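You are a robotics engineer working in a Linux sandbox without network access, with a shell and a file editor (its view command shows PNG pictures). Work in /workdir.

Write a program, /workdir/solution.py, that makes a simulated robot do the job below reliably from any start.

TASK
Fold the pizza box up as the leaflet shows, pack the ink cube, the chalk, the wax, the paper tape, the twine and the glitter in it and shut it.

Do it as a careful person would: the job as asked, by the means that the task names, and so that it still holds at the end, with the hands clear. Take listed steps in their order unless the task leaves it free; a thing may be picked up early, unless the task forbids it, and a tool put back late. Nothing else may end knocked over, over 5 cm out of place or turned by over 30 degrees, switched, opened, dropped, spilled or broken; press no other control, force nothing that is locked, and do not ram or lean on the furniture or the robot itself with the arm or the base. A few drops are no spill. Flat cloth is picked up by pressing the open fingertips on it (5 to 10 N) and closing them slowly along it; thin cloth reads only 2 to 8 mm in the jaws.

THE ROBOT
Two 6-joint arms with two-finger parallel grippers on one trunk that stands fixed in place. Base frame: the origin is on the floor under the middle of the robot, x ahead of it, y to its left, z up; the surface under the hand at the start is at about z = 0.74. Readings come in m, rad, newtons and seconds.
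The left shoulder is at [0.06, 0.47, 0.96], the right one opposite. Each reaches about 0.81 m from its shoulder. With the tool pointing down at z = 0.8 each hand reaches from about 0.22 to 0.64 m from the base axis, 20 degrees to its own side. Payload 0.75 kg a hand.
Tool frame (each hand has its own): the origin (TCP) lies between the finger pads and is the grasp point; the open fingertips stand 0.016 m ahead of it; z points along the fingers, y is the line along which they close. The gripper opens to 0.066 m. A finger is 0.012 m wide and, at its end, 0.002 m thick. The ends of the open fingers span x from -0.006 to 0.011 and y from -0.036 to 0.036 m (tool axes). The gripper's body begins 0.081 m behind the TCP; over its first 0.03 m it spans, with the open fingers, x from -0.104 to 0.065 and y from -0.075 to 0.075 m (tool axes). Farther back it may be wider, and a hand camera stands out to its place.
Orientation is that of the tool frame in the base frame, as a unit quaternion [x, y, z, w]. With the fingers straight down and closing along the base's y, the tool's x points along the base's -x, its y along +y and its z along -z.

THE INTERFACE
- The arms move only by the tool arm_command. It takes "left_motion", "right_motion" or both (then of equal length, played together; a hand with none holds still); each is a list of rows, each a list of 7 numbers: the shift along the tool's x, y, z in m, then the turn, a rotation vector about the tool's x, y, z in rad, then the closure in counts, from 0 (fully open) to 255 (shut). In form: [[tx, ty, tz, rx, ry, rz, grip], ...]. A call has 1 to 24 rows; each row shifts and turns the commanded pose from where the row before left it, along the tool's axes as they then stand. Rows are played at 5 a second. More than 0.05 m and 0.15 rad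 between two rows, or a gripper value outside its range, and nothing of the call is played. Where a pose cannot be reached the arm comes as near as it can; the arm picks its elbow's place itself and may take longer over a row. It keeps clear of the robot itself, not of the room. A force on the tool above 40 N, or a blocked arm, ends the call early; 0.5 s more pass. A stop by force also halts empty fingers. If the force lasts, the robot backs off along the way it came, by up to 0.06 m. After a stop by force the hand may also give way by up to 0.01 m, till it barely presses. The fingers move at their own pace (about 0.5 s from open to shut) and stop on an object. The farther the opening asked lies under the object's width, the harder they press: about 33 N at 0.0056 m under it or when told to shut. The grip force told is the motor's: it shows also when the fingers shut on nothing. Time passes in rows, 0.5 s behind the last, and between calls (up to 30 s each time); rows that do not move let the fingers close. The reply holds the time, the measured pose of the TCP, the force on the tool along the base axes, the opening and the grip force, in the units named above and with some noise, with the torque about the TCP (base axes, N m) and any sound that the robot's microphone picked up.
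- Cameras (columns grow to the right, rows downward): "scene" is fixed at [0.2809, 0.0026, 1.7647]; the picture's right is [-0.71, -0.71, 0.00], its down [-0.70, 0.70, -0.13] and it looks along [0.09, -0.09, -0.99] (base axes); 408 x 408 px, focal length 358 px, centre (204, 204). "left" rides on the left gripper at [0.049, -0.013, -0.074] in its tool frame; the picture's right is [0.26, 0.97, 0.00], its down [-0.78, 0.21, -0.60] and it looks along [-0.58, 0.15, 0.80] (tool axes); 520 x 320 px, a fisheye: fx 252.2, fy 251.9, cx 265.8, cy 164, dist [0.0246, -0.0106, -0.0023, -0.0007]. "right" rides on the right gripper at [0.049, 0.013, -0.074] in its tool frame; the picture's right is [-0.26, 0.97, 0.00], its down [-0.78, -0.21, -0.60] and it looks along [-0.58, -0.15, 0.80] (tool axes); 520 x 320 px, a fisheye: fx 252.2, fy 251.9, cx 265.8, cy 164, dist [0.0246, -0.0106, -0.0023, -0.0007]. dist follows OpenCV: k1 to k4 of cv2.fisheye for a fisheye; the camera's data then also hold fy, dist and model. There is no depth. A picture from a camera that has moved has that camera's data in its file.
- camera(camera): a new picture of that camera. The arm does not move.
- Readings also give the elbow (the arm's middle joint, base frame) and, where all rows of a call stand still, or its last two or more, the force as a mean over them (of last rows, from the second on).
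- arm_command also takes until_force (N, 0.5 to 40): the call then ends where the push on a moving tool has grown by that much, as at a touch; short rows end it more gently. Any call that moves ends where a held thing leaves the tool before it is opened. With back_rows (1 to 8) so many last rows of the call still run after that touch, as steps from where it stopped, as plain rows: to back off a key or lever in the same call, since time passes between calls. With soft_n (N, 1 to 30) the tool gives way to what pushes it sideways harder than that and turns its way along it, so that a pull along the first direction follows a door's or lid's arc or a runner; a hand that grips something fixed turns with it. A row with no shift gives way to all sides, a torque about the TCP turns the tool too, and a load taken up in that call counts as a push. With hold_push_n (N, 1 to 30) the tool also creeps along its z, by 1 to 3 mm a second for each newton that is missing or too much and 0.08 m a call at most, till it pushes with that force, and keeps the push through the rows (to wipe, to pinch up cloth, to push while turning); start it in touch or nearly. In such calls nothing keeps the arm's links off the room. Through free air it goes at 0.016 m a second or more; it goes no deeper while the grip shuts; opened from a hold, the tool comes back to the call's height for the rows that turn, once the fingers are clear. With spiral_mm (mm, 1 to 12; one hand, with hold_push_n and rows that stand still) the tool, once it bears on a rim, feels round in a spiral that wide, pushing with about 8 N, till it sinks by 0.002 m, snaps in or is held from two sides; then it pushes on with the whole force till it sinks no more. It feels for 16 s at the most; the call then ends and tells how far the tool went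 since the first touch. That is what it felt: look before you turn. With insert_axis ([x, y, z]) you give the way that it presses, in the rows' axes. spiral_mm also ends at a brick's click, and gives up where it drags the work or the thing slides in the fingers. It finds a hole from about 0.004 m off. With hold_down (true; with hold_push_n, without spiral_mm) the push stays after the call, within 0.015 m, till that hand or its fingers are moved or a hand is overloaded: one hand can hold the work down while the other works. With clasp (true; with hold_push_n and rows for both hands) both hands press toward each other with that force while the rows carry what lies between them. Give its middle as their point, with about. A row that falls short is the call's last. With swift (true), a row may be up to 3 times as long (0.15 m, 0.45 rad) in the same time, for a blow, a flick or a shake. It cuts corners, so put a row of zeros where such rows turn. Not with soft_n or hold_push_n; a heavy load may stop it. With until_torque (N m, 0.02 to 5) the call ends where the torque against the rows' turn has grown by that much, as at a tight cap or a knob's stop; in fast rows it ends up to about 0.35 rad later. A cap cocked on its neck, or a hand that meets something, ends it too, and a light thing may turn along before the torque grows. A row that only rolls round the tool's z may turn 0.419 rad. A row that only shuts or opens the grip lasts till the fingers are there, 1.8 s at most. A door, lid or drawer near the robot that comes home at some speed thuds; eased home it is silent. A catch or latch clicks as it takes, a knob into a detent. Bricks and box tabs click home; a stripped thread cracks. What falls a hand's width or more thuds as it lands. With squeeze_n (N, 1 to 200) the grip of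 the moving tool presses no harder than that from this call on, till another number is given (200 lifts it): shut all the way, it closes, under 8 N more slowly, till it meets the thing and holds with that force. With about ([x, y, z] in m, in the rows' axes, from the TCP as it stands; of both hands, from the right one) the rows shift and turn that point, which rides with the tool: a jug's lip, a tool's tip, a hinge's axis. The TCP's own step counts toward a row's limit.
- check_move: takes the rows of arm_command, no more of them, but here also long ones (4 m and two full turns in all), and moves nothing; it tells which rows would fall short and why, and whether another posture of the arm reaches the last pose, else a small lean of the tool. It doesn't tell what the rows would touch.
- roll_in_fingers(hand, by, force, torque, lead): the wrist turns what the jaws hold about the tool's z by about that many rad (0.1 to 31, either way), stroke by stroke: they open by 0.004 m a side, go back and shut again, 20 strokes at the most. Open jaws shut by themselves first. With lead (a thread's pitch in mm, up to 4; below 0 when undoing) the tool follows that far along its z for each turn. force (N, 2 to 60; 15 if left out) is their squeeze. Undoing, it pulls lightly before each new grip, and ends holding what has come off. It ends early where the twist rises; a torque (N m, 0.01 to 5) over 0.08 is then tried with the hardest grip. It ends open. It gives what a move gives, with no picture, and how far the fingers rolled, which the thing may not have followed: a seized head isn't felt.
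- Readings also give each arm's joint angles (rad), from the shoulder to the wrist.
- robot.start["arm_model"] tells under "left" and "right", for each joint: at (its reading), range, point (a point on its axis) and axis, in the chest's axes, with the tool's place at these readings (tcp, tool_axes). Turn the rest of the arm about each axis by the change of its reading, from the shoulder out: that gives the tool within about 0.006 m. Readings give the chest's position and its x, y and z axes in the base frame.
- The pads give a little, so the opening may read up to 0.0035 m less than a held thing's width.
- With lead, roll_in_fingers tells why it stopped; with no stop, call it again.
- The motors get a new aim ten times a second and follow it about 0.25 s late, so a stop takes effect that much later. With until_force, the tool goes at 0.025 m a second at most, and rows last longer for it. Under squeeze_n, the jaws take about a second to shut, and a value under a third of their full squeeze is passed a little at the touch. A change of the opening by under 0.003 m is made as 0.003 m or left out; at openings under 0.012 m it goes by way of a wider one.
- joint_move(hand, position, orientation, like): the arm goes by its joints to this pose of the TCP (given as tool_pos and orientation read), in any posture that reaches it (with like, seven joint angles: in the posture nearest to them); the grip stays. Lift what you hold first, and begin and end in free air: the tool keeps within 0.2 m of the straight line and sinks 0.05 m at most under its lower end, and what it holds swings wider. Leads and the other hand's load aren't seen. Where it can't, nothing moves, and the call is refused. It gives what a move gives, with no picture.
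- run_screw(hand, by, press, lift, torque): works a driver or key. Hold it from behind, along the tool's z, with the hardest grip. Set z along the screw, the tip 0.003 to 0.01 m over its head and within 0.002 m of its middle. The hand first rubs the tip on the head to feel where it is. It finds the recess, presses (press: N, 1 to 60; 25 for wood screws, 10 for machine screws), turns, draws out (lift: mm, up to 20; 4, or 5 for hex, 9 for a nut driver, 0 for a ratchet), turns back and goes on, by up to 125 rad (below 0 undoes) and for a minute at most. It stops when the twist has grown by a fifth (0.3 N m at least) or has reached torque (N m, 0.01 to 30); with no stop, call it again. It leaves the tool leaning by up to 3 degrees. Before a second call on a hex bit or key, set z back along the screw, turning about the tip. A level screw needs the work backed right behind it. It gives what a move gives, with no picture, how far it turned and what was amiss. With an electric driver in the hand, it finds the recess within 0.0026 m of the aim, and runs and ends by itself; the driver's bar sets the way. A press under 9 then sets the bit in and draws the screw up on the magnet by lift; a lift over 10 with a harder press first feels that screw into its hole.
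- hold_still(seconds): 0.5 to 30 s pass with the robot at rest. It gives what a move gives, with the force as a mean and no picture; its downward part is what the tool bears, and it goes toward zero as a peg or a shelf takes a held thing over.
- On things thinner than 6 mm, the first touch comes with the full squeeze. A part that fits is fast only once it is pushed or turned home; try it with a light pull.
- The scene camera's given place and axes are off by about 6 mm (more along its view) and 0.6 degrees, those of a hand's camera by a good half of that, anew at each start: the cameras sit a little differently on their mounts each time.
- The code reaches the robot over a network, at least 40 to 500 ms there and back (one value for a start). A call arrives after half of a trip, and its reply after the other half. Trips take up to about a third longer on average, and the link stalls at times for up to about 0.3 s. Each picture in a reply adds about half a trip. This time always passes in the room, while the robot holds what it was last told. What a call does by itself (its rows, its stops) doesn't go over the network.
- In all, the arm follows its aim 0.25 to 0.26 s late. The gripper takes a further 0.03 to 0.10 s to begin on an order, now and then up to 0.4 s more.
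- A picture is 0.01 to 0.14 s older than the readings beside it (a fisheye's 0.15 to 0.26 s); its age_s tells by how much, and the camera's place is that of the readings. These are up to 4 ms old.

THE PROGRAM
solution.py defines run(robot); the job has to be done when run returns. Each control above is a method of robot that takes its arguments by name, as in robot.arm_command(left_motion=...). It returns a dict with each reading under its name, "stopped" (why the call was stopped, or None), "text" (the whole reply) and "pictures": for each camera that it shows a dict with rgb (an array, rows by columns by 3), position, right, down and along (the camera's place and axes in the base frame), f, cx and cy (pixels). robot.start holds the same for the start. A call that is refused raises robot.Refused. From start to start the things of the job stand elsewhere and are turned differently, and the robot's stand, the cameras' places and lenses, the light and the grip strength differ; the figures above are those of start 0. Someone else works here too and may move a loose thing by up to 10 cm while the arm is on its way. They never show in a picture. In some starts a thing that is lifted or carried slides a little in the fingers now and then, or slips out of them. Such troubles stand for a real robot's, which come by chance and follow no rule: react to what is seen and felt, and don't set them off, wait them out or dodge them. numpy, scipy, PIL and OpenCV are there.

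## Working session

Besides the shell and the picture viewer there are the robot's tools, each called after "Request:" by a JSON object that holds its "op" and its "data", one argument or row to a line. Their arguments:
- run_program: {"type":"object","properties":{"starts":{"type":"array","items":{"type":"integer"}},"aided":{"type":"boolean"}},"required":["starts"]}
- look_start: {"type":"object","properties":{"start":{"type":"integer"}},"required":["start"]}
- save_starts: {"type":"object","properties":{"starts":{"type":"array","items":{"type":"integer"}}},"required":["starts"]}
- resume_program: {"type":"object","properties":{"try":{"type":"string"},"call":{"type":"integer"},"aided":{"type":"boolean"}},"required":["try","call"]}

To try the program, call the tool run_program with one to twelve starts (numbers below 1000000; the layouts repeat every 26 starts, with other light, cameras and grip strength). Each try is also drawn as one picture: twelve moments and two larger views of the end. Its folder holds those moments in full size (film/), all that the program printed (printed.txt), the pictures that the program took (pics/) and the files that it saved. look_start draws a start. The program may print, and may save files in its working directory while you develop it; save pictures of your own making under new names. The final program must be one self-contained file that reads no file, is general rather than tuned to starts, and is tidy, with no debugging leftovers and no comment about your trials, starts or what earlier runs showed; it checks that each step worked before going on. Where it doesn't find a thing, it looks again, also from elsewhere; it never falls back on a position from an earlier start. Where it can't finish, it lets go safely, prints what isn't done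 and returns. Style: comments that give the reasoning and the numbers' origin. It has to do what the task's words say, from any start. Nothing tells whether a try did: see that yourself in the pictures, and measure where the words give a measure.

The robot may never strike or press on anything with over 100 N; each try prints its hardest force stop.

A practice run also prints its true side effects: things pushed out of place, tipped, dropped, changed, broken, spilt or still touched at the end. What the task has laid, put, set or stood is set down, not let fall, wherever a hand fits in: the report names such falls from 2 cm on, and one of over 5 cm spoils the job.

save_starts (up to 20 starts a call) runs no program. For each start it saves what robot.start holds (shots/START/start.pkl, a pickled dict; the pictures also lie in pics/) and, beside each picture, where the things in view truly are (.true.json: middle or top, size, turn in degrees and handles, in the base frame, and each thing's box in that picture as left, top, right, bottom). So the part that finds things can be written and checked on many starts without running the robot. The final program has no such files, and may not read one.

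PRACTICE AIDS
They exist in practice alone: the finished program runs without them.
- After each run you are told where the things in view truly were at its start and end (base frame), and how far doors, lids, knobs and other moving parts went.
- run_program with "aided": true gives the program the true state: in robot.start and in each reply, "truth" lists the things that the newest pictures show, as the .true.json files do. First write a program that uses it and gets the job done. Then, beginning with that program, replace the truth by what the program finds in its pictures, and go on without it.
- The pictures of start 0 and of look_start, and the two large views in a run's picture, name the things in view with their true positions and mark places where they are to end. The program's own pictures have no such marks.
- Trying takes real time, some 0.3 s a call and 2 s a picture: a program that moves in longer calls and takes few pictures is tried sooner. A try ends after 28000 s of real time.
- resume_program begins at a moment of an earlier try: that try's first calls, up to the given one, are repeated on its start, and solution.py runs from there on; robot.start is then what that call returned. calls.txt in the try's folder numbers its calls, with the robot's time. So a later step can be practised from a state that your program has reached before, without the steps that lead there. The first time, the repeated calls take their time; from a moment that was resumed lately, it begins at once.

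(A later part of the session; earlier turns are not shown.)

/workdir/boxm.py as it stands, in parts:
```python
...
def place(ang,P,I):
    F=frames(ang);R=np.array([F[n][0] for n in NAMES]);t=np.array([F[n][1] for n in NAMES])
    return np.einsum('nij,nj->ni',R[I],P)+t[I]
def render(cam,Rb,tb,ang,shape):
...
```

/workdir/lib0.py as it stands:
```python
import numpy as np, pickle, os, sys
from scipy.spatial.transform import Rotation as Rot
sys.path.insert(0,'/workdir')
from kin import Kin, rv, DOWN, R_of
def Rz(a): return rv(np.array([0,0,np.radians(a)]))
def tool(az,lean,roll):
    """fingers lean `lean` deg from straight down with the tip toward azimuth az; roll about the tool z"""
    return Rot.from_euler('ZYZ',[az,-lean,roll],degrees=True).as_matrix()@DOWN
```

```bash
mkdir -p /workdir/src && cd /workdir/src && cat > 10_geom.py <<'E'
import cv2
import numpy as np
from scipy.spatial.transform import Rotation

MM = 0.001
UP = np.array([0.0, 0.0, 1.0])
TABLE_Z = 0.74                       # from the robot's description


# ---------------------------------------------------------------- geometry

def turn(v):
    """Rotation matrix of a rotation vector."""
    angle = np.sqrt(v[0] * v[0] + v[1] * v[1] + v[2] * v[2])
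    if angle < 1e-12:
        return np.eye(3)
    k = cross_matrix(np.asarray(v) / angle)
    return np.eye(3) + np.sin(angle) * k + (1 - np.cos(angle)) * k @ k


def cross_matrix(v):
    return np.array([[0, -v[2], v[1]], [v[2], 0, -v[0]], [-v[1], v[0], 0]])


def turn_of(R):
    return Rotation.from_matrix(R).as_rotvec()


def about_z(degrees):
    return turn(UP * np.radians(degrees))


def unit(v):
    return np.asarray(v, float) / np.linalg.norm(v)


def wrap(degrees, period=360.0):
    return (degrees + period / 2) % period - period / 2


def attitude(heading, lean, back):
    """Tool axes for fingers that lean `lean` degrees from straight down, tips toward the compass direction
    `heading`. Stood upright again, the tool's back (-x, the side away from the camera) would face `back`."""
    axis = np.array([np.sin(np.radians(heading)), -np.cos(np.radians(heading)), 0.0])
    return turn(axis * np.radians(lean)) @ about_z(back) @ np.diag([-1.0, 1.0, -1.0])
E
cat > 20_arm.py <<'E'


# ---------------------------------------------------------------- arms

TIP = np.array([3.5, 0.0, 16.0]) * MM    # middle of the fingertips' edge in the tool frame
JOINTS = [0, 1, 3, 4, 5, 6]              # the third of the seven readings is a joint that does not exist
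# The servo stops short of its aim by its friction and hangs below it by its weight (rad; from steps in free air).
FRICTION = np.array([2.5, 15.0, 7.0, 5.0, 4.0, 4.5]) * 1e-3
SAG = np.array([0.0, 19.0, 8.0, 0.0, 0.0, 0.0]) * 1e-3
OPEN_WIDTH = 0.066


class Failed(Exception):
    """A step could not be done."""


class Chain:
    """Kinematics of one arm, from the model that the robot gives."""

    def __init__(self, model, chest, chest_axes):
        frame = np.array(chest_axes).T
        self.at = np.array(model["at"])[JOINTS]
        self.low, self.high = np.array(model["range"])[JOINTS].T
        self.points = np.array(model["point"])[JOINTS] @ frame.T + chest
        self.axes = np.array([frame @ unit(a) for a in np.array(model["axis"])[JOINTS]])
        self.tcp = frame @ model["tcp"] + chest
        self.tool = frame @ Rotation.from_matrix(np.array(model["tool_axes"]).T).as_matrix()

    def forward(self, q, point=TIP):
        """Place of a point of the tool, the tool's axes, and their Jacobian."""
        R, t = np.eye(3), np.zeros(3)
        points, axes = np.empty((6, 3)), np.empty((6, 3))
        for i in range(6):
            points[i], axes[i] = R @ self.points[i] + t, R @ self.axes[i]
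            R = R @ turn(self.axes[i] * (q[i] - self.at[i]))
            t = points[i] - R @ self.points[i]
        tool = R @ self.tool
        p = R @ self.tcp + t + tool @ point
        return p, tool, np.vstack([np.cross(axes, p - points).T, axes.T])

    def inverse(self, p, R, q, point=TIP):
        """Joint angles for a pose, starting from q, and what is left of the error (m; 1 rad counts as 0.2 m)."""
        weight = np.array([1, 1, 1, 0.2, 0.2, 0.2])
        for _ in range(30):
            at, axes, J = self.forward(q, point)
            error = np.r_[p - at, turn_of(R @ axes.T)] * weight
            if np.linalg.norm(error) < 2e-5:
                break
            J = J * weight[:, None]
            step = J.T @ np.linalg.solve(J @ J.T + 1e-5 * np.eye(6), error)
            q = q + step * min(1.0, 0.5 / np.abs(step).max())
            q[2] = max(q[2], 0.1)                  # keep the elbow bent the same way
        return q, np.linalg.norm(error)

    def posture(self, p, R):
        """Joint angles with the elbow up and the wrist bent down, or None where they come near a limit."""
        q = np.array([0.8, 0.6, 1.4, 0.0, 0.9, 0.0])
        for _ in range(2):                          # aim the fingers first, so that only the last joint has to roll
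            _, axes, _ = self.forward(q)
            tilt = np.cross(axes[:, 2], R[:, 2])
            q, _ = self.inverse(p, turn(tilt) @ axes, q)
        _, axes, J = self.forward(q)
        q[5] += turn_of(R @ axes.T) @ J[3:, 5]
        q, error = self.inverse(p, R, q)
        q[5] = np.radians(wrap(np.degrees(q[5])))
        return q if error < 1e-4 and self.margin(q) > 0 else None

    def margin(self, q):
        """How far (rad) a posture stays from the joint limits, the stretched elbow and the straight wrist."""
        return min((q - self.low).min() - 0.1, (self.high - q).min() - 0.1, q[2] - 0.3, q[4] - 0.15)


class Arm:
    """One arm. Poses are those of the fingertips, as they truly lie."""

    def __init__(self, name, start):
        self.name = name
        self.side = 1 if name == "left" else -1
        self.chain = Chain(start["arm_model"][name], start["chest position"], start["chest axes"])
        self.offset = np.zeros(6)              # true joint angles minus their readings
        self.sag = SAG.copy()
        self.lead = np.zeros(6)                # how far the command runs ahead to overcome friction
        self.grip = 0
        self.read(start)
        self.command = self.q.copy()           # joint angles of the pose that the robot was last told
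        self.goal = self.pose()

    def read(self, reply):
        q = np.array(reply[self.name + "_joint angles"])[JOINTS]
        # The joint readings are rounded to 1 mrad; the position reading is finer.
        at, _, J = self.chain.forward(q, np.zeros(3))
        J = J[:3]
        self.q = q + J.T @ np.linalg.solve(J @ J.T + 0.02 * np.eye(3), reply[self.name + "_tool_pos"] - at)
        self.opening = reply[self.name + "_opening"]
        self.force = np.array(reply[self.name + "_wrist_force"])

    def pose(self):
        return self.chain.forward(self.q + self.offset)[:2]

    def line(self, p, R, step, start=None):
        """Poses along a straight line, turning the way the joints would, so that the wrist never meets its stop."""
        p0, R0 = start or self.goal
        q0 = self.chain.inverse(p0, R0, self.q + self.offset if start is None else self.posture(p0, R0))[0]
        q1 = self.posture(p, R)
        turning = max(np.abs(q1 - q0)[3:].max(), np.linalg.norm(turn_of(R @ R0.T)))
        count = int(np.ceil(max(np.linalg.norm(p - p0) / step, turning / min(0.11, 6 * step), 1e-6)))
        short = np.linalg.norm(turn_of(R @ R0.T)) < 1.0 and abs(q1[5] - q0[5]) < 2.0
        poses = []
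        for s in np.arange(1, count + 1) / count:
            axes = turn(turn_of(R @ R0.T) * s) @ R0 if short else self.chain.forward(q0 + (q1 - q0) * s)[1]
            poses.append((p0 + (p - p0) * s, axes))
        return poses

    def posture(self, p, R):
        q = self.chain.posture(p, R)
        if q is None:
            raise Failed(f"the {self.name} hand cannot reach {np.round(p, 3)}")
        return q

    def commands(self, poses):
        """Joint commands that make the soft joints follow the poses."""
        q, there, out = self.q + self.offset, self.q.copy(), []
        for p, R in poses:
            q = self.chain.inverse(p, R, q)[0]
            wanted = q - self.offset
            moves = np.abs(wanted - there) > 0.001
            self.lead = np.where(moves, FRICTION * np.sign(wanted - there), self.lead)
            there = np.where(moves, wanted, there)
            out.append(wanted - self.sag + self.lead)
        self.goal = poses[-1]
        return out

    def row(self, command):
        p0, R0, _ = self.chain.forward(self.command, np.zeros(3))
        p1, R1, _ = self.chain.forward(command, np.zeros(3))
        self.command = command
        return [*map(float, R0.T @ (p1 - p0)), *map(float, turn_of(R0.T @ R1)), int(self.grip)]

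    def stride(self, q0, q1):
        """The step between two commands as a share of the longest row (0.05 m, 0.15 rad)."""
        p0, R0, _ = self.chain.forward(q0, np.zeros(3))
        p1, R1, _ = self.chain.forward(q1, np.zeros(3))
        return max(np.linalg.norm(p1 - p0) / 0.047, np.linalg.norm(turn_of(R0.T @ R1)) / 0.14)
E
cd /workdir; python3 - <<'E'
from lib0 import *
np.set_printoptions(precision=5,suppress=True,linewidth=200)
S,log=pickle.load(open(f'runs/007_start0/log.pkl','rb'))
for h in ('left',):
  c=S['pictures'][h];p=np.array(S[h+'_tool_pos']);R=Rot.from_quat(S[h+'_orientation']).as_matrix();print(R.T@(c['position']-p),R.T@c['along'],R.T@c['right'])
  for i,(tag,h_,c,r) in enumerate(log):
    if tag=='cam' and h_==h:
        rd=log[i-1][3];c=r['pictures'][h];p=np.array(rd[h+'_tool_pos']);R=Rot.from_quat(rd[h+'_orientation']).as_matrix()
        print(R.T@(c['position']-p),R.T@c['along'],R.T@c['right'])
print(log[3][3]['text'],log[3][3]['pictures'])
E
```

```text
[ 0.04854 -0.0131  -0.07408] [-0.57749  0.15426  0.8017 ] [ 0.25683  0.96647 -0.00096]
[ 0.04886 -0.01321 -0.07383] [-0.57753  0.15211  0.8021 ] [0.25482 0.96692 0.00028]
[ 0.0487  -0.0133  -0.07412] [-0.57676  0.15293  0.80254] [ 0.25443  0.96708 -0.00153]
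[ 0.04799 -0.01289 -0.07402] [-0.576    0.15295  0.80287] [ 0.25606  0.96668 -0.00051]
[ 0.04853 -0.01298 -0.07412] [-0.57798  0.15346  0.80155] [ 0.25483  0.96704 -0.00152]
[ 0.04876 -0.0132  -0.07401] [-0.57811  0.15338  0.80137] [ 0.2552   0.9669  -0.00099]
[ 0.04817 -0.01272 -0.07399] [-0.57543  0.15256  0.8035 ] [ 0.25477  0.96698 -0.00115]
[ 0.04806 -0.01277 -0.07405] [-0.57503  0.15199  0.80388] [0.25605 0.96663 0.0003 ]
[ 0.04844 -0.01266 -0.07407] [-0.57658  0.15259  0.80265] [ 0.25588  0.96674 -0.00005]
[ 0.0485  -0.01248 -0.0739 ] [-0.57704  0.15157  0.80258] [0.25638 0.96651 0.00178]
[ 0.04835 -0.01257 -0.07417] [-0.57637  0.15108  0.80304] [0.25522 0.96683 0.0013 ]
[ 0.04852 -0.01231 -0.07403] [-0.57695  0.15042  0.8027 ] [0.25538 0.96682 0.00235]
[ 0.04857 -0.01247 -0.07406] [-0.57668  0.15183  0.80265] [0.25507 0.96697 0.00018]
[ 0.04871 -0.0124  -0.07403] [-0.57732  0.15268  0.80211] [ 0.25515  0.96693 -0.00048]
[ 0.0484  -0.01271 -0.0741 ] [-0.5762   0.15323  0.80287] [ 0.25547  0.96684 -0.00119]
[ 0.04812 -0.0128  -0.07396] [-0.57515  0.15192  0.80395] [0.25587 0.96676 0.00044]
[ 0.0488  -0.01246 -0.07412] [-0.57563  0.15157  0.80358] [0.25495 0.96698 0.00034]
t: 7.0
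left_tool_pos: [0.369, 0.0555, 0.8066]
left_orientation: [-0.025, 0.971, -0.237, 0.027]
left_wrist_force: [-4.3, 6.3, 4.6]
left_torque: [0.18, 0.21, -0.17]
left_opening: 0.066
left_grasp_force: 0.0
left_joint angles: [0.827, 0.569, 0.0, 1.717, 0.564, 0.518, 0.431]
left_elbow: [0.2028, 0.314, 1.1801]
right_tool_pos: [0.299, -0.3794, 0.9754]
right_orientation: [0.001, 1.0, -0.004, -0.009]
right_wrist_force: [6.5, 3.8, 2.1]
right_torque: [-0.08, 0.26, -0.04]
right_opening: 0.066
right_grasp_force: 0.0
right_joint angles: [0.361, -0.284, 0.0, 2.157, 0.0, 1.288, 0.361]
right_elbow: [0.0348, -0.4792, 1.2651]
left joints allow a turn about the tool's z of: [3.491, -2.618]
chest position: [-0.0, 0.0, 0.96]
chest axes: [[1.0, 0.0, 0.0], [0.0, 1.0, 0.0], [0.0, 0.0, 1.0]] {}
```

```bash
cd /workdir/src && cat > 30_box.py <<'E'


# ---------------------------------------------------------------- the box

# The blank in its own frame (mm): origin in the middle of the floor panel, x toward the lid, y to the left.
# Measured from pictures of the flat blank. "+" is the left part of a pair, "-" the right one.
CARD = 3 * MM
HALF_X, HALF_Y, WALL = 69.0, 86.5, 39.0


def _both(half):
    return half + _mirror(half)


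def _mirror(outline):
    return [(x, -y) for x, y in outline[::-1]]


def _panels():
    """Name: (parent, a point of the crease, its axis, outline)."""
    panels = {"floor": (None, None, None, _both([(-69, 86.5), (69, 86.5)])),
              "front": ("floor", (-69, 0), (0, 1), _both([(-108, 86), (-69, 86)])),
              "top": ("front", (-108, 0), (0, 1), _both([(-115, 84), (-108, 84)])),
              "inner": ("top", (-115, 0), (0, 1),
                        _both([(-152, 31), (-155, 33), (-155, 63), (-152, 65), (-152, 81), (-115, 84)])),
              "back": ("floor", (69, 0), (0, -1), _both([(69, 86), (108, 86)])),
              "lid": ("back", (108, 0), (0, -1), _both([(108, 82.5), (237, 82.5)])),
              "flap": ("lid", (237, 0), (0, -1), _both([(237, 76), (268, 66)]))}
    for sign, mark, shape in ((1, "+", list), (-1, "-", _mirror)):
        panels["side" + mark] = ("floor", (0, sign * 86.5), (sign, 0),
                                 shape([(-65.5, 86.5), (65.5, 86.5), (65.5, 125.5), (-65.5, 125.5)]))
        panels["front ear" + mark] = ("side" + mark, (-65.5, 0), (0, 1),
                                      shape([(-65.5, 90), (-65.5, 124), (-94, 124), (-116, 114), (-116, 90)]))
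        panels["back ear" + mark] = ("side" + mark, (65.5, 0), (0, -1),
                                     shape([(65.5, 90), (112.5, 90), (112.5, 114), (93, 124), (65.5, 124)]))
        panels["wing" + mark] = ("lid", (0, sign * 82.5), (sign, 0),
                                 shape([(115, 82.5), (230, 82.5), (218, 113.5), (150, 113.5), (131, 102), (120, 92)]))
    return panels


PANELS = _panels()
NAMES = list(PANELS)
CREASES = NAMES[1:]


def panel_frames(angles):
    """Where each panel lies in the box frame (z = 0 in the middle of the floor's card) at these crease angles."""
    frames = {"floor": (np.eye(3), np.zeros(3))}
    for name in CREASES:
        parent, point, axis, _ = PANELS[name]
        r = turn(np.radians(angles[name]) * np.array([*axis, 0.0]))
        c = np.array([*point, 0.0]) * MM
        R, t = frames[parent]
        frames[name] = (R @ r, t + R @ (c - r @ c))
    return frames


def _along_outline(name, step, phase):
    """Points on a panel's outline and the outline's direction there."""
    corners = np.array([(*c, 0.0) for c in PANELS[name][3]])
    points, ways = [], []
    for a, b in zip(corners, np.roll(corners, -1, 0)):
        count = max(1, int(np.linalg.norm(b - a) / step))
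        for s in (np.arange(count) + phase) / count:
            points.append((a + (b - a) * s) * MM)
            ways.append(unit(b - a))
    return np.array(points), np.array(ways)


RINGS = {name: _along_outline(name, 10, 0.0)[0] for name in NAMES}
_rims = [_along_outline(name, 4, 0.5) for name in NAMES]
RIM_POINTS = np.vstack([points for points, _ in _rims])
RIM_WAYS = np.vstack([ways for _, ways in _rims])
RIM_PANEL = np.concatenate([np.full(len(points), i) for i, (points, _) in enumerate(_rims)])


class Box:
    """The box as it is believed to lie: pose of its floor and crease angles in degrees."""

    def __init__(self, origin, axes, angles):
        self.origin, self.axes, self.angles = origin, axes, angles
        frames = panel_frames(angles)
        self.turns = np.array([axes @ frames[name][0] for name in NAMES])
        self.shifts = np.array([axes @ frames[name][1] + origin for name in NAMES])

    def place(self, points, panels):
        """Points of the flat blank, each on its panel, in the base frame."""
        return np.einsum("nij,nj->ni", self.turns[panels], points) + self.shifts[panels]

    def on(self, name, points):
        i = NAMES.index(name)
        return np.asarray(points) @ self.turns[i].T + self.shifts[i]

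    def at(self, x, y, z):
        """A point given in mm in the box frame, z counted from the table."""
        return self.origin + self.axes @ np.array([x * MM, y * MM, z * MM - CARD / 2])

    def local(self, p):
        return ((np.asarray(p) - self.origin) @ self.axes + [0, 0, CARD / 2]) / MM

    @property
    def yaw(self):
        return np.degrees(np.arctan2(self.axes[1, 0], self.axes[0, 0]))
E
cat > 40_vision.py <<'E'


# ---------------------------------------------------------------- pictures

class View:
    """A camera's lens, place and axes (columns: right, down, along)."""

    def __init__(self, picture, position=None, axes=None):
        self.picture = picture
        self.shape = picture["rgb"].shape[:2]
        self.position = np.array(picture["position"]) if position is None else position
        self.axes = np.array([picture[k] for k in ("right", "down", "along")]).T if axes is None else axes

    def project(self, points):
        c, d = self.picture, (points - self.position) @ self.axes
        x, y, z = d[..., 0], d[..., 1], d[..., 2]
        if c.get("model") != "fisheye":
            return np.stack([c["cx"] + c["f"] * x / z, c["cy"] + c["f"] * y / z], -1)
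        r = np.hypot(x, y) + 1e-12
        t = np.arctan2(r, z)
        t2, k = np.minimum(t * t, 2.5), c["dist"]
        scale = t * (1 + t2 * (k[0] + t2 * (k[1] + t2 * (k[2] + t2 * k[3])))) / r
        return np.stack([c["cx"] + c["f"] * scale * x, c["cy"] + c["fy"] * scale * y], -1)

    def moved(self, x):
        """The view shifted by x[:3] and turned about itself by x[3:] (base axes)."""
        return View(self.picture, self.position + x[:3], turn(x[3:]) @ self.axes)


def sample(image, uv):
    uv = uv.astype(np.float32)
    if uv.ndim == 2:
        return sample(image, uv[:, None])[:, 0]
    return cv2.remap(image, uv[..., 0], uv[..., 1], cv2.INTER_LINEAR)


class Colours:
    """What the edge finders need of a picture. Pink card has more red and blue than green; table and wood do not."""

    def __init__(self, rgb):
        f = cv2.GaussianBlur(rgb.astype(np.float32), (0, 0), 0.7)
        red, green, blue = f[..., 0], f[..., 1], f[..., 2]
        self.light = f.mean(-1)
        self.chroma = red + blue - 2 * green
        self.pink = np.log((red + 4) * (blue + 4) / (green + 4) ** 2)


def box_mask(view, box):
    mask = np.zeros(view.shape, np.uint8)
    for name in NAMES:
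        for z in (-CARD / 2, 0, CARD / 2):
            uv = view.project(box.on(name, RINGS[name] + [0, 0, z]))
            cv2.fillPoly(mask, [np.round(np.clip(uv, -2000, 2000) * 8).astype(np.int32)], 1, shift=3)
    return mask


def silhouette(view, box):
    """Points of the card's rim that show against the background: blank point, panel, pixel, outward normal."""
    mask = box_mask(view, box).astype(np.float32)
    half = np.array([0, 0, CARD / 2])
    upper, lower, ahead = (view.project(box.place(RIM_POINTS + d, RIM_PANEL))
                           for d in (half, -half, half + RIM_WAYS * MM))
    way = ahead - upper
    way /= np.linalg.norm(way, axis=1)[:, None] + 1e-12
    found = []
    for sign in (1, -1):
        normal = sign * np.c_[way[:, 1], -way[:, 0]]
        top = ((upper - lower) * normal).sum(1) > 0
        uv = np.where(top[:, None], upper, lower)
        keep = ((sample(mask, uv + 2 * normal) < 0.2) & (sample(mask, uv + 3.5 * normal) < 0.2)
                & (sample(mask, uv - 1.5 * normal) > 0.8)
                & (uv > 4).all(1) & (uv < np.array(view.shape[::-1]) - 5).all(1))
        points = RIM_POINTS + np.outer(np.where(top, 1, -1), half)
        found.append((points[keep], RIM_PANEL[keep], uv[keep], normal[keep]))
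    return [np.concatenate(part) for part in zip(*found)]


def best_peak(score, slope, steps):
    """Per row, the step of the best-scored peak of the slope, refined by a parabola; and whether there is one."""
    score = score.copy()
    score[:, 1:-1] *= (slope[:, 1:-1] >= slope[:, :-2]) & (slope[:, 1:-1] >= slope[:, 2:])
    score[:, [0, -1]] = 0
    rows, j = np.arange(len(score)), np.clip(score.argmax(1), 1, len(steps) - 2)
    a, b, c = slope[rows, j - 1], slope[rows, j], slope[rows, j + 1]
    return steps[j] + 0.5 * np.clip(0.5 * (a - c) / (a - 2 * b + c - 1e-6), -1, 1), score[rows, j] > 0


def card_edges(colours, uv, normal, reach):
    """How far along each normal pink gives way to a background that is not a dark part of the robot."""
    steps = np.arange(-reach - 3, reach + 3.01, 0.5)
    line = uv[:, None] + steps[None, :, None] * normal[:, None]
    chroma, light, pink = (sample(m, line) for m in (colours.chroma, colours.light, colours.pink))
    slope = chroma[:, 4:-8] - chroma[:, 8:-4]
    good = ((pink[:, :-12] > 0.3) & (pink[:, 12:] < 0.25) & (slope > 8)
            & (light[:, 12:] > 0.8 * light[:, :-12]) & (light[:, :-12] > 45))
    return best_peak(good * slope / (1 + (steps[6:-6] / reach) ** 2), slope, steps[6:-6])


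def _finger_rim():
    """Points and directions on the outline of the open fingers' last 2 cm as their camera sees it (tool frame)."""
    a, b = np.array([8.7, 33, 16]), np.array([-1.7, 33, 16])
    points, ways = [], []
    for p, q, count in ((a + [2.35, 13.9, -20], a, 8), (a, b, 6), (b, b + [-6.95, 1.83, -20], 8)):
        for s in np.linspace(0.18, 0.82, count):
            points += [(p + (q - p) * s) * MM * [1, side, 1] for side in (1, -1)]
            ways += [unit(q - p) * [side, 1, side] for side in (1, -1)]
    return np.array(points), np.array(ways)


FINGER_POINTS, FINGER_WAYS = _finger_rim()


def finger_edges(colours, view, reach):
    """Where the dark fingers end in a view that is given in the tool frame: pixel, normal, found."""
    uv = view.project(FINGER_POINTS)
    way = view.project(FINGER_POINTS + FINGER_WAYS * MM) - uv
    normal = np.c_[-way[:, 1], way[:, 0]] / np.linalg.norm(way, axis=1)[:, None]
    steps = np.arange(-reach - 2, reach + 2.01, 0.5)
    light = sample(colours.light, uv[:, None] + steps[None, :, None] * normal[:, None])
    slope = light[:, 6:-2] - light[:, 2:-6]
    shift, found = best_peak(slope * (slope > 15) * (light[:, :-8] < 75), slope, steps[4:-4])
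    return uv + shift[:, None] * normal, normal, found


def mount(side):
    """Place and axes of a hand's camera in the tool frame, as the robot's description gives them."""
    along = unit([-0.5765, side * 0.1523, 0.8028])
    down = unit(np.cross(along, [side * 0.2554, 0.9668, 0.0]))
    return np.array([48.5, -side * 12.8, -74.0]) * MM, np.array([np.cross(down, along), down, along]).T


# ---------------------------------------------------------------- the estimate

class Estimate:
    """One Gaussian belief about all that is not known exactly: each arm's joint offsets, each camera's error, the
    pose of the box and its crease angles. Every picture refines all of it by the box's outline."""

    JOINT = {"left": slice(0, 6), "right": slice(6, 12)}
    CAMERA = {"left": slice(12, 18), "right": slice(18, 24), "scene": slice(24, 30)}
    POSE = slice(30, 36)                 # shift, then tilts about the base's x and y, then yaw
    ANGLES = slice(36, 36 + len(CREASES))

    def __init__(self, arms):
        self.arms = arms
        self.mean = np.zeros(self.ANGLES.stop)
        self.mean[self.POSE][2] = TABLE_Z + CARD / 2
        joints = [0.015, 0.015, 0.015, 0.04, 0.04, 0.04]
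        hand_camera = [0.0035] * 3 + [0.005] * 3
        self.cov = np.diag(np.array(2 * joints + 2 * hand_camera + [0.008] * 3 + [0.011] * 3
                                    + [0.03, 0.03, 0.001, 0.002, 0.002, 0.1] + [0.005] * len(CREASES)) ** 2)

    def box(self, mean=None):
        mean = self.mean if mean is None else mean
        pose = mean[self.POSE]
        return Box(pose[:3].copy(), turn([pose[3], pose[4], 0]) @ turn(UP * pose[5]),
                   dict(zip(CREASES, np.degrees(mean[self.ANGLES]))))

    def index(self, crease):
        return self.ANGLES.start + CREASES.index(crease)

    def forget(self, index, value, spread):
        self.mean[index] = value
        self.cov[index, :] = self.cov[:, index] = 0
        self.cov[index, index] = spread ** 2

    def expect(self, crease, degrees, spread):
        self.forget(self.index(crease), np.radians(degrees), np.radians(spread))

    def spread(self, crease):
        return np.degrees(np.sqrt(self.cov[self.index(crease), self.index(crease)]))

    def loosen(self, shift, yaw):
        """The box may have moved by about so much (m, degrees)."""
        for i, spread in ((0, shift), (1, shift), (5, np.radians(yaw))):
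            self.cov[self.POSE.start + i, self.POSE.start + i] += spread ** 2

    def view(self, camera, picture, mean=None, q=None):
        """The camera as it truly lay; for a hand's camera q are the joint readings (found from the picture)."""
        mean = self.mean if mean is None else mean
        error = mean[self.CAMERA[camera]]
        if camera == "scene":
            return View(picture).moved(error)
        arm = self.arms[camera]
        q = self.joints_at(camera, picture) if q is None else q
        position, axes = mount(arm.side)
        p, R, _ = arm.chain.forward(q + mean[self.JOINT[camera]], position + error[:3])
        return View(picture, p, R @ turn(error[3:]) @ axes)

    def joints_at(self, camera, picture):
        arm, given = self.arms[camera], View(picture)
        position, axes = mount(arm.side)
        tool = Rotation.from_matrix(given.axes @ axes.T).as_matrix()
        return arm.chain.inverse(given.position, tool, arm.q, position)[0]

    def see_fingers(self, camera, picture):
        """Refine a hand camera's place on its mount by where it shows the wide open fingers."""
        colours, part = Colours(picture["rgb"]), self.CAMERA[camera]
        position, axes = mount(self.arms[camera].side)
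        mean = self.mean.copy()

        def view(error):
            return View(picture, position + error[:3], turn(error[3:]) @ axes)

        for reach in (24, 14, 8, 5, 3):
            target, normal, found = finger_edges(colours, view(mean[part]), reach)

            def residual(error):
                return ((view(error).project(FINGER_POINTS) - target) * normal).sum(1)[found]

            for _ in range(3):
                r = residual(mean[part])
                J = np.zeros((len(r), len(mean)))
                J[:, part] = np.transpose([residual(mean[part] + 1e-5 * e) - r for e in np.eye(6)]) / 1e-5
                mean, cov = gauss_newton(self.mean, self.cov, mean, r, J, max(0.6, reach / 5))
        if (np.abs(r) < 1).sum() < 26:
            return False
        self.mean, self.cov = mean, cov
        return True

    def see_box(self, camera, picture, reaches=(12, 8, 5, 3, 3)):
        """Fit the belief to the box's outline in a picture. Gives the share of the expected outline that was found."""
        colours, size = Colours(picture["rgb"]), len(self.mean)
        q = None if camera == "scene" else self.joints_at(camera, picture)
        # Six more unknowns hold for this picture alone: play in the joints moves the camera a little.
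        play = np.array([0.0005] * 3 + [0.002] * 3) * (0.2 if camera == "scene" else 1.0)
        prior, prior_cov = np.r_[self.mean, np.zeros(6)], np.diag(np.r_[np.zeros(size), play ** 2])
        prior_cov[:size, :size] = self.cov
        mean = prior.copy()
        own = [*range(size)[self.CAMERA[camera]], *range(size, size + 6)]
        if q is not None:
            own += range(size)[self.JOINT[camera]]

        def view(m):
            return self.view(camera, picture, m, q).moved(m[size:])

        def nudged(i):
            m = mean.copy()
            m[i] += 1e-5
            return m

        for reach in reaches:
            points, panels, uv, normal = silhouette(view(mean), self.box(mean))
            if len(points) < 10:
                return 0.0
            shift, found = card_edges(colours, uv, normal, reach)
            if found.sum() < 10:
                return 0.0
            target = (uv + shift[:, None] * normal)[found]
            points, panels, normal = points[found], panels[found], normal[found]
            for repeat in range(3):
                seen_from, places = view(mean), self.box(mean).place(points, panels)
                r = ((seen_from.project(places) - target) * normal).sum(1)
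                if repeat == 0:
                    J = np.zeros((len(r), len(mean)))
                    for i in own:
                        J[:, i] = ((view(nudged(i)).project(places) - target) * normal).sum(1) - r
                    for i in range(self.POSE.start, size):
                        there = self.box(nudged(i)).place(points, panels)
                        J[:, i] = ((seen_from.project(there) - target) * normal).sum(1) - r
                    J /= 1e-5
                mean, cov = gauss_newton(prior, prior_cov, mean, r, J, max(0.6, reach / 5))
        self.last = (view(mean), self.box(mean), target, r)
        self.mean, self.cov = mean[:size], cov[:size, :size]
        for name, arm in self.arms.items():
            arm.offset = self.mean[self.JOINT[name]].copy()
        return (np.abs(r) < 1.2).sum() / len(found)


def gauss_newton(prior, prior_cov, mean, residual, J, noise):
    """One step toward the best fit. Far residuals count little; neighbours on an edge count as a third each."""
    weight = 1 / (1 + (residual / noise) ** 2) / noise ** 2 / 3
    information = np.linalg.inv(prior_cov)
    cov = np.linalg.inv(information + J.T @ (J * weight[:, None]))
    return mean - cov @ (J.T @ (weight * residual) + information @ (mean - prior)), (cov + cov.T) / 2
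E
cat > 50_hands.py <<'E'


# ---------------------------------------------------------------- moving

class Hands:
    """Both arms and the robot that moves them."""

    def __init__(self, robot):
        self.robot = robot
        self.arms = {name: Arm(name, robot.start) for name in ("left", "right")}
        self.left, self.right = self.arms["left"], self.arms["right"]
        self.heard = ""

    def take(self, reply):
        for arm in self.arms.values():
            arm.read(reply)
        self.reply = reply
        return reply

    def jump(self, arm, p, R):
        """Go to a pose in free air by the robot's own planner. This also sets the command to a known pose."""
        q = arm.posture(p, R)
        command = q - arm.offset - arm.sag
        at, axes, _ = arm.chain.forward(command, np.zeros(3))
        self.take(self.robot.joint_move(hand=arm.name, position=at.tolist(),
                                        orientation=Rotation.from_matrix(axes).as_quat().tolist(),
                                        like=np.insert(command, 2, 0.0).tolist()))
        arm.command, arm.goal, arm.lead = command, (p, R), np.zeros(6)

    def follow(self, paths, rest=0, **options):
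        """Play a list of poses for one or both arms together, one pose a row, then `rest` rows that stand still."""
        commands = {arm: arm.commands(poses) if poses else [arm.command] for arm, poses in paths.items()}
        length = max(len(c) for c in commands.values()) + rest
        rows = {arm: [] for arm in paths}
        for i in range(length):
            aims = {arm: c[min(i, len(c) - 1)] for arm, c in commands.items()}
            parts = int(np.ceil(max(max(arm.stride(arm.command, q) for arm, q in aims.items()), 1e-6)))
            for part in range(parts, 0, -1):
                for arm, q in aims.items():
                    rows[arm].append(arm.row(arm.command + (q - arm.command) / part))
        count = len(next(iter(rows.values())))
        for i in range(0, count, 24):
            motions = {arm.name + "_motion": r[i:i + 24] for arm, r in rows.items()}
            reply = self.take(self.robot.arm_command(**motions, **options))
            if reply["stopped"]:
                break
        return reply

    def move(self, arm, p, R=None, step=0.03, rest=0):
        return self.follow({arm: arm.line(p, arm.goal[1] if R is None else R, step)}, rest)

    def settle(self, arm, within=0.001, tries=3):
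        """In free air: learn what is left of the servo's error and take it out."""
        for _ in range(tries):
            if np.linalg.norm(arm.pose()[0] - arm.goal[0]) < within:
                break
            error = arm.q + arm.offset - arm.chain.inverse(*arm.goal, arm.q + arm.offset)[0]
            pushing = arm.lead * error < 0          # these joints stopped short on their way
            arm.sag += np.clip(error, -0.01, 0.01) * np.where(pushing, 0.8, 0.4)
            self.follow({arm: [arm.goal]})

    def set_grip(self, arm, width, **options):
        arm.grip = int(round(255 * (1 - width / OPEN_WIDTH)))
        return self.follow({arm: []}, **options)

    def picture(self, camera):
        return self.robot.camera(camera=camera)["pictures"][camera]
E
cat > dbg.py <<'E'


# ---- development helpers
import pickle
np.set_printoptions(precision=1, suppress=True, linewidth=200)
TN = {"right side": "side-", "left side": "side+", "right back ear": "back ear-", "left back ear": "back ear+",
      "right front ear": "front ear-", "left front ear": "front ear+", "right lid wing": "wing-", "left lid wing": "wing+",
      "back wall": "back", "front wall": "front", "wall top": "top", "inner wall": "inner", "lid": "lid", "lid flap": "flap"}


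def truth_of(reply):
    out = {}
    for t in reply.get("truth") or []:
        n = t["name"]
        if n == "pizza box":
            out["box"] = (*t["centre"], wrap(t["yaw"] + 90), t["tilt"])
        elif n.startswith("pizza box ") and "now" in t:
            out[TN.get(n[10:], n[10:])] = t["now"]
    return out


def draw(view, box, tg=None, sc=2):
    im = cv2.resize(view.picture["rgb"][..., ::-1], None, fx=sc, fy=sc, interpolation=cv2.INTER_CUBIC)
    for n in NAMES:
        uv = view.project(box.on(n, RINGS[n]))
        cv2.polylines(im, [np.round(np.clip((uv + 0.5) * sc - 0.5, -4000, 4000) * 8).astype("i4")], True, (255, 128, 0), 1, cv2.LINE_AA, 3)
    if tg is not None:
        for u in tg:
            cv2.circle(im, tuple(np.round((u + 0.5) * sc - 0.5).astype(int)), 1, (0, 200, 0), -1)
    return im
E
cat > /workdir/mk.sh <<'E'
#!/bin/bash
# usage: mk.sh experiment.py  -> solution.py
cd /workdir; cat src/[0-9]*.py src/dbg.py "$@" > solution.py; python3 -m py_compile solution.py
E
chmod +x /workdir/mk.sh; mkdir -p /workdir/ex; cat > /workdir/ex/e1.py <<'E'

def run(robot):
    H = Hands(robot); E = Estimate(H.arms); L, R = H.left, H.right
    tb = truth_of(robot.start)["box"]
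    E.mean[E.POSE] = [tb[0], tb[1], 0.7415, 0, 0, np.radians(tb[3])]
    for n in H.arms: print(E.see_fingers(n, robot.start["pictures"][n]))
    box = E.box()
    for arm in (L, R): H.jump(arm, np.array([0.3, arm.side * 0.36, 0.93]), attitude(0, 0, 0))
    k = 0
    for arm in (L, R):
        s = arm.side
        for (x, y, z), hd, lean, back in (((20, 80, 130), -s * 60, 25, -s * 60), ((-20, 90, 90), -s * 90, 35, s*0), ((90, 60, 110), -s * 50, 20, -s * 150), ((-60, 30, 70), -s * 60, 15, -s*20)):
            H.move(arm, box.at(x, s * y, z), attitude(hd, lean, back), rest=1)
            print("err", (arm.pose()[0] - arm.goal[0]) * 1000, arm.q * 57.3)
            H.settle(arm)
            print("settled", (arm.pose()[0] - arm.goal[0]) * 1000, arm.sag * 1000)
            pic = H.picture(arm.name); E.see_fingers(arm.name, pic)
            share = E.see_box(arm.name, pic, (30, 20, 12, 8, 5, 3, 3))
            box = E.box()
            print(share, len(E.last[3]), box.origin * 1000, box.yaw, arm.offset * 1000)
            cv2.imwrite(f"fit{k}.png", draw(*E.last[:3])); k += 1
        H.move(arm, np.array([0.3, arm.side * 0.3, 0.93]), attitude(0, 0, 0))
    print(E.see_box("scene", H.picture("scene")), E.mean * 1000, np.sqrt(np.diag(E.cov)) * 1000)
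    cv2.imwrite(f"fit{k}.png", draw(*E.last[:3]))
    pickle.dump((E.mean, E.cov), open("est.pkl", "wb"))
    for arm in (L, R):
        s = arm.side
        H.set_grip(arm, 0)
        for x, y, zt in ((0, 145, 0), (0, 40, 3)):
            H.move(arm, box.at(x, s * y, 25), attitude(box.yaw - s * 90, 30, box.yaw)); H.settle(arm)
            for z in (10, 6, 3, 0, -3, -6, -10, -15, -20):
                H.move(arm, box.at(x, s * y, z), step=0.005)
                print(z, box.local(arm.pose()[0]), arm.force)
            H.move(arm, box.at(x, s * y, 25))
        H.move(arm, np.array([0.3, arm.side * 0.3, 0.93]), attitude(0, 0, 0))
E
/workdir/mk.sh ex/e1.py
```

```text
(no output)
```

Request:
{"op": "run_program", "data": {
  "starts": [0],
  "aided": true
}}

```text
start 0: the program ran to its end; ended at 139 s after 102 calls; force stops 3, the hardest at 42 N; side effects: none; picture: runs/008_start0/film.png
truly, at the start (base frame, m): pizza box middle [0.36, -0.014, 0.741], turned -94.0 degrees; ink cube middle [0.562, 0.249, 0.757], turned 103.0 degrees; pizza box inside top [0.361, -0.014, 0.743], turned -94.0 degrees; chalk middle [0.491, 0.226, 0.757], turned 108.0 degrees; wax middle [0.42, 0.203, 0.757], turned 113.0 degrees; paper tape middle [0.436, -0.245, 0.757], turned 116.0 degrees; twine middle [0.372, -0.283, 0.757], turned 121.0 degrees; glitter middle [0.307, -0.321, 0.757], turned 126.0 degrees; pizza box right side middle [0.353, -0.12, 0.741], turned to 0.0 degrees (shut 90.0, open 0.0); pizza box right back ear middle [0.441, -0.125, 0.741], turned to 0.0 degrees (shut 90.0, open 0.0); second narrow board middle [0.372, -0.283, 0.744], turned 121.0 degrees; pizza box right front ear middle [0.263, -0.114, 0.741], turned to 0.0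 degrees (shut 90.0, open 0.0); pizza box right lid wing middle [0.528, -0.121, 0.741], turned to 0.0 degrees (shut 90.0, open 0.0); pizza box back wall middle [0.448, -0.02, 0.741], turned to -0.0 degrees (shut 90.0, open 0.0); pizza box left side middle [0.366, 0.092, 0.741], turned to 0.0 degrees (shut 90.0, open 0.0); pizza box left front ear middle [0.277, 0.097, 0.741], turned to 0.0 degrees (shut 90.0, open 0.0)
truly, at the end (base frame, m): pizza box middle [0.363, -0.017, 0.741], turned -94.0 degrees; ink cube middle [0.562, 0.249, 0.757], turned 103.0 degrees; pizza box inside top [0.365, -0.017, 0.743], turned -94.0 degrees; chalk middle [0.491, 0.226, 0.757], turned 108.0 degrees; wax middle [0.448, 0.211, 0.757], turned 117.0 degrees; paper tape middle [0.436, -0.245, 0.757], turned 116.0 degrees; twine middle [0.372, -0.283, 0.757], turned 121.0 degrees; glitter middle [0.307, -0.321, 0.757], turned 126.0 degrees; second narrow board middle [0.372, -0.283, 0.744], turned 121.0 degrees; first narrow board middle [0.491, 0.226, 0.744], turned 108.0 degrees; pizza box right side middle [0.357, -0.123, 0.742], turned to 0.0 degrees (shut 90.0, open 0.0); pizza box right front ear middle [0.267, -0.117, 0.742], turned to 0.0 degrees (shut 90.0, open 0.0); pizza box left front ear middle [0.28, 0.094, 0.742], turned to 0.1 degrees (shut 90.0, open 0.0); pizza box left side middle [0.37, 0.089, 0.742], turned to 0.1 degrees (shut 90.0, open 0.0); pizza box right back ear middle [0.445, -0.128, 0.742], turned to 0.1 degrees (shut 90.0, open 0.0); pizza box left back ear middle [0.458, 0.083, 0.742], turned to 0.1 degrees (shut 90.0, open 0.0)
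truly, parts that move: pizza box right side turns from 90 (shut) to 0 (open) degrees: 0 at the start, 0 to 0 on the way, 0 at the end; pizza box right back ear turns from 90 (shut) to 0 (open) degrees: 0 at the start, 0 to 0.1 on the way, 0.1 at the end; pizza box right front ear turns from 90 (shut) to 0 (open) degrees: 0 at the start, 0 to 0 on the way, 0 at the end; pizza box right lid wing turns from 90 (shut) to 0 (open) degrees: 0 at the start, 0 to 0 on the way, -0 at the end; pizza box back wall turns from 90 (shut) to 0 (open) degrees: -0 at the start, -0 to 0.1 on the way, 0 at the end; pizza box left side turns from 90 (shut) to 0 (open) degrees: 0 at the start, 0 to 0.1 on the way, 0.1 at the end; pizza box left front ear turns from 90 (shut) to 0 (open) degrees: 0 at the start, 0 to 0.1 on the way, 0.1 at the end; pizza box front wall turns from 90 (shut) to 0 (open) degrees: -0 at the start, -0 to -0 on the way, 0 at the end
7 -5.9]
0.7689075630252101 186 [356.5 -16.5 742.2] -3.662189327555146 [ -0.3  -5.7   3.8  -6.3  29.3 -40. ]
err [ 0.  -2.2 -0.8] [  45.1   30.8   86.1    2.2   42.2 -104. ]
settled [-0.1 -0.   0.1] [ 0.8 20.4  5.7  2.8  0.3 -4.3]
0.6888888888888889 189 [356.4 -16.4 742.2] -3.6795226511500987 [ -1.7  -3.4   2.4  -5.1  30.5 -42.7]
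err [ 1.6 -1.   1.9] [61.  27.7 98.6 -0.2 36.8 43.5]
settled [ 0.1 -0.8 -0.1] [-2.  18.2  7.   2.3 -0.5 -8.4]
0.6793893129770993 178 [356.1 -17.2 742.2] -3.716792568754021 [ -2.2  -5.7   5.6  -5.2  29.4 -43.3]
1.0 [ -7.8  -2.1  -7.5  36.   26.4 -26.   -2.3  -5.3   5.4  -5.1  29.3 -43.5  -3.6  -4.1  -4.2   0.6  -3.6   2.3   1.   -3.8   1.5  -2.7  -4.1   2.2  -2.8  -0.   10.1   1.4  -0.6  -0.5 356.1 -17.2 742.1
   0.1  -0.5 -64.9  -0.6  -0.1   0.    1.4  -0.7  -2.9  -0.4  -0.5  -0.4  -2.3  -0.4   0.4  -1.5  -1.1] [2.7 4.2 5.9 3.4 2.7 5.5 2.9 4.2 5.7 3.4 2.6 5.8 0.2 0.2 0.2 1.9 1.6 1.8 0.1 0.2 0.2 1.9 1.5 1.6 5.8 6.3 1.8 6.1 5.5 2.9 1.4 1.5 0.8 1.4 1.7 2.3 3.7 4.7 4.7 3.2 3.7 4.3 4.2 4.4 4.3 4.4 4.3 4.5 4.3
 4.5]
10 [  0.7 143.1  11.9] [-4.6  3.2  5.2]
6 [  0.5 144.1   6.5] [-0.1 -1.1  4.3]
3 [ -0.4 144.5   2.8] [ 0.4 -0.3  3.3]
0 [  0.4 144.    1.6] [-7.7  6.9 10.3]
-3 [  0.9 143.7   1.5] [-11.9  11.8  17.5]
-6 [  1.3 143.5   1.3] [-12.7  14.6  23.7]
-10 [  3.8 141.6   4.6] [ 0.5 -0.7  2.4]
-15 [  0.6 143.6   2.1] [-11.1   9.9  13.8]
-20 [  0.9 143.5   2. ] [-13.5  14.3  23.5]
10 [ 2.8 37.7 19. ] [-3.5  3.9  4.2]
6 [ 2.9 37.7 14.7] [-2.5  2.9  4.8]
3 [ 2.4 37.8 11.1] [-1.9  2.8  5. ]
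0 [ 2.  37.2  7.2] [-4.3  4.9  3.5]
-3 [ 3.  38.1  4.8] [-3.   5.5  4.8]
-6 [ 3.2 37.7  4.6] [-5.9  5.8  7.7]
-10 [ 4.5 36.2  4.4] [-5.7  9.6 13.3]
-15 [ 5.9 34.6  4.1] [-7.5  9.9 18.3]
-20 [ 8.2 31.9  4.2] [-7.  10.9 21.7]
10 [  -1.7 -146.4    9.2] [-5.1 -3.2  5.7]
6 [   0.  -145.1    7. ] [-4.5 -3.5  5. ]
3 [   0.1 -145.7    1.8] [ 1.5 -0.5  3.5]
0 [  -0.2 -145.6    1.1] [-2.3 -4.1 10.9]
-3 [  -0.1 -145.5    1. ] [-7.7 -9.1 20. ]
-6 [   0.6 -141.9    1.7] [ 0.8  1.9 -0.5]
-10 [   0.5 -142.2    1.6] [4.8 3.6 4.5]
-15 [   0.8 -141.7    1.5] [-8.9 -9.8 21.2]
-20 [   0.7 -141.7    1.7] [-2.3 -3.1  5.5]
10 [  1.4 -34.7  30.5] [-5.1 -5.9  4.7]
6 [  1.9 -35.1  26.6] [-4.3 -5.3  5.5]
3 [  2.8 -34.4  23.6] [-3.4 -4.4  4.2]
0 [  2.1 -33.8  21.2] [-3.9 -4.4  5.7]
-3 [  1.7 -33.7  19. ] [-4.3 -4.7  4.5]
-6 [  2.2 -33.9  16.3] [-3.6 -4.   5. ]
-10 [  1.9 -34.1  10.9] [-4.2 -4.6  4.4]
-15 [  2.8 -35.2   4.5] [-5.5 -5.6  5.4]
-20 [  3.6 -32.7   4. ] [-6.3 -6.6 10.6]
```

```bash
cd /workdir; cat >> src/dbg.py <<'E'


class Counting:
    def __init__(self, robot):
        self._r, self.n, self.start, self.Refused, self.truth = robot, 0, robot.start, robot.Refused, {}
        self.log = []

    def __getattr__(self, name):
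        def call(**kw):
            r = getattr(self._r, name)(**kw)
            self.n += 1
            self.truth = truth_of(r)
            self.all_truth = r.get("truth")
            if r.get("stopped"):
                print("   !! call", self.n, name, "stopped:", r["stopped"])
            extra = [k for k in r if k not in self.start and k not in ("taken", "truth", "pictures") and "joints allow" not in k]
            for k in extra:
                print("   !! call", self.n, k, ":", r[k])
            return r
        return call


def save_state(name, robot, obj):
    H = obj[0] if isinstance(obj, tuple) else obj.hands
    keep, H.robot = H.robot, None
    pickle.dump((robot.n, obj), open(name + ".pkl", "wb"))
    H.robot = keep
    print("checkpoint", name, "call", robot.n)


def load_state(path, robot):
    class U(pickle.Unpickler):
        def find_class(self, module, name):
            return globals()[name] if module in ("<run_path>", "__main__", "solution") else super().find_class(module, name)
    robot.n, obj = U(open(path, "rb")).load()
    H = obj[0] if isinstance(obj, tuple) else obj.hands
    H.robot = robot
    return obj
E
cat > ex/c0.py <<'E'

def calibrate(robot):
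    H = Hands(robot); E = Estimate(H.arms); L, R = H.left, H.right
    tb = truth_of(robot.start)["box"]
    E.mean[E.POSE] = [tb[0], tb[1], 0.7415, 0, 0, np.radians(tb[3])]
    box = E.box()
    for arm in (L, R): H.jump(arm, np.array([0.3, arm.side * 0.36, 0.93]), attitude(0, 0, 0))
    for arm in (L, R):
        s = arm.side
        for (x, y, z), hd, lean, back in (((20, 80, 130), -s * 60, 25, -s * 60), ((-20, 90, 90), -s * 90, 35, s*0), ((90, 60, 110), -s * 50, 20, -s * 150), ((-60, 30, 70), -s * 60, 15, -s*20)):
            H.move(arm, box.at(x, s * y, z), attitude(hd, lean, back), rest=1)
            H.settle(arm)
            pic = H.picture(arm.name); E.see_fingers(arm.name, pic)
            share = E.see_box(arm.name, pic, (30, 20, 12, 8, 5, 3, 3))
            box = E.box()
        H.move(arm, np.array([0.3, arm.side * 0.3, 0.88]), attitude(0, 0, 0))
    print(E.see_box("scene", H.picture("scene")), box.origin * 1000, box.yaw)
    return H, E
E
cat > ex/e2.py <<'E'

def run(robot):
    robot = Counting(robot)
    H, E = calibrate(robot); L, R = H.left, H.right
    save_state("cal", robot, (H, E))
    box = E.box()
    H.set_grip(L, 0); H.set_grip(R, 0)
    H.move(R, box.at(0, -45, 15), attitude(box.yaw + 90, 35, box.yaw)); H.settle(R)
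    H.move(R, box.at(0, -45, 1), step=0.005)
    print("hold", box.local(R.pose()[0]), R.force)
    H.move(L, box.at(0, 135, 12), attitude(box.yaw - 90, 35, box.yaw)); H.settle(L)
    H.move(L, box.at(0, 133, 0.5), step=0.005)
    save_state("ready", robot, (H, E))
    def st(tag): print(tag, box.local(L.pose()[0]), L.force, robot.truth.get("side+"), robot.truth.get("box"))
    st("down")
    H.move(L, box.at(0, 125.5, 1), step=0.003); st("edge")
    def P(th, r, off): 
        t = np.radians(th); return box.at(0, 86.5 + r * np.cos(t) + off * np.sin(t), 1.5 + r * np.sin(t) - off * np.cos(t))
    for th, r in ((4, 38.5), (8, 38.5), (14, 38), (20, 37), (30, 35), (45, 33), (60, 31)):
        H.move(L, P(th, r, 0), step=0.004); st(th)
    H.picture("left"); H.picture("right")
    for top in (60, 90, 110, 130, 150):
        a = 60
        H.follow({L: [(P(t, 30, 3.5), L.goal[1]) for t in np.arange(max(20, top - 70), top + 1, 10)]}); st(top)
        H.follow({L: [(P(t, 30, 3.5), L.goal[1]) for t in np.arange(top, max(20, top - 70) - 1, -10)]}); st("back")
        robot.hold_still(seconds=5); st("5 s")
    robot.hold_still(seconds=30); st("30 s")
    H.picture("left"); H.picture("right"); H.picture("scene")
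E
./mk.sh ex/c0.py ex/e2.py
```

```text
(no output)
```

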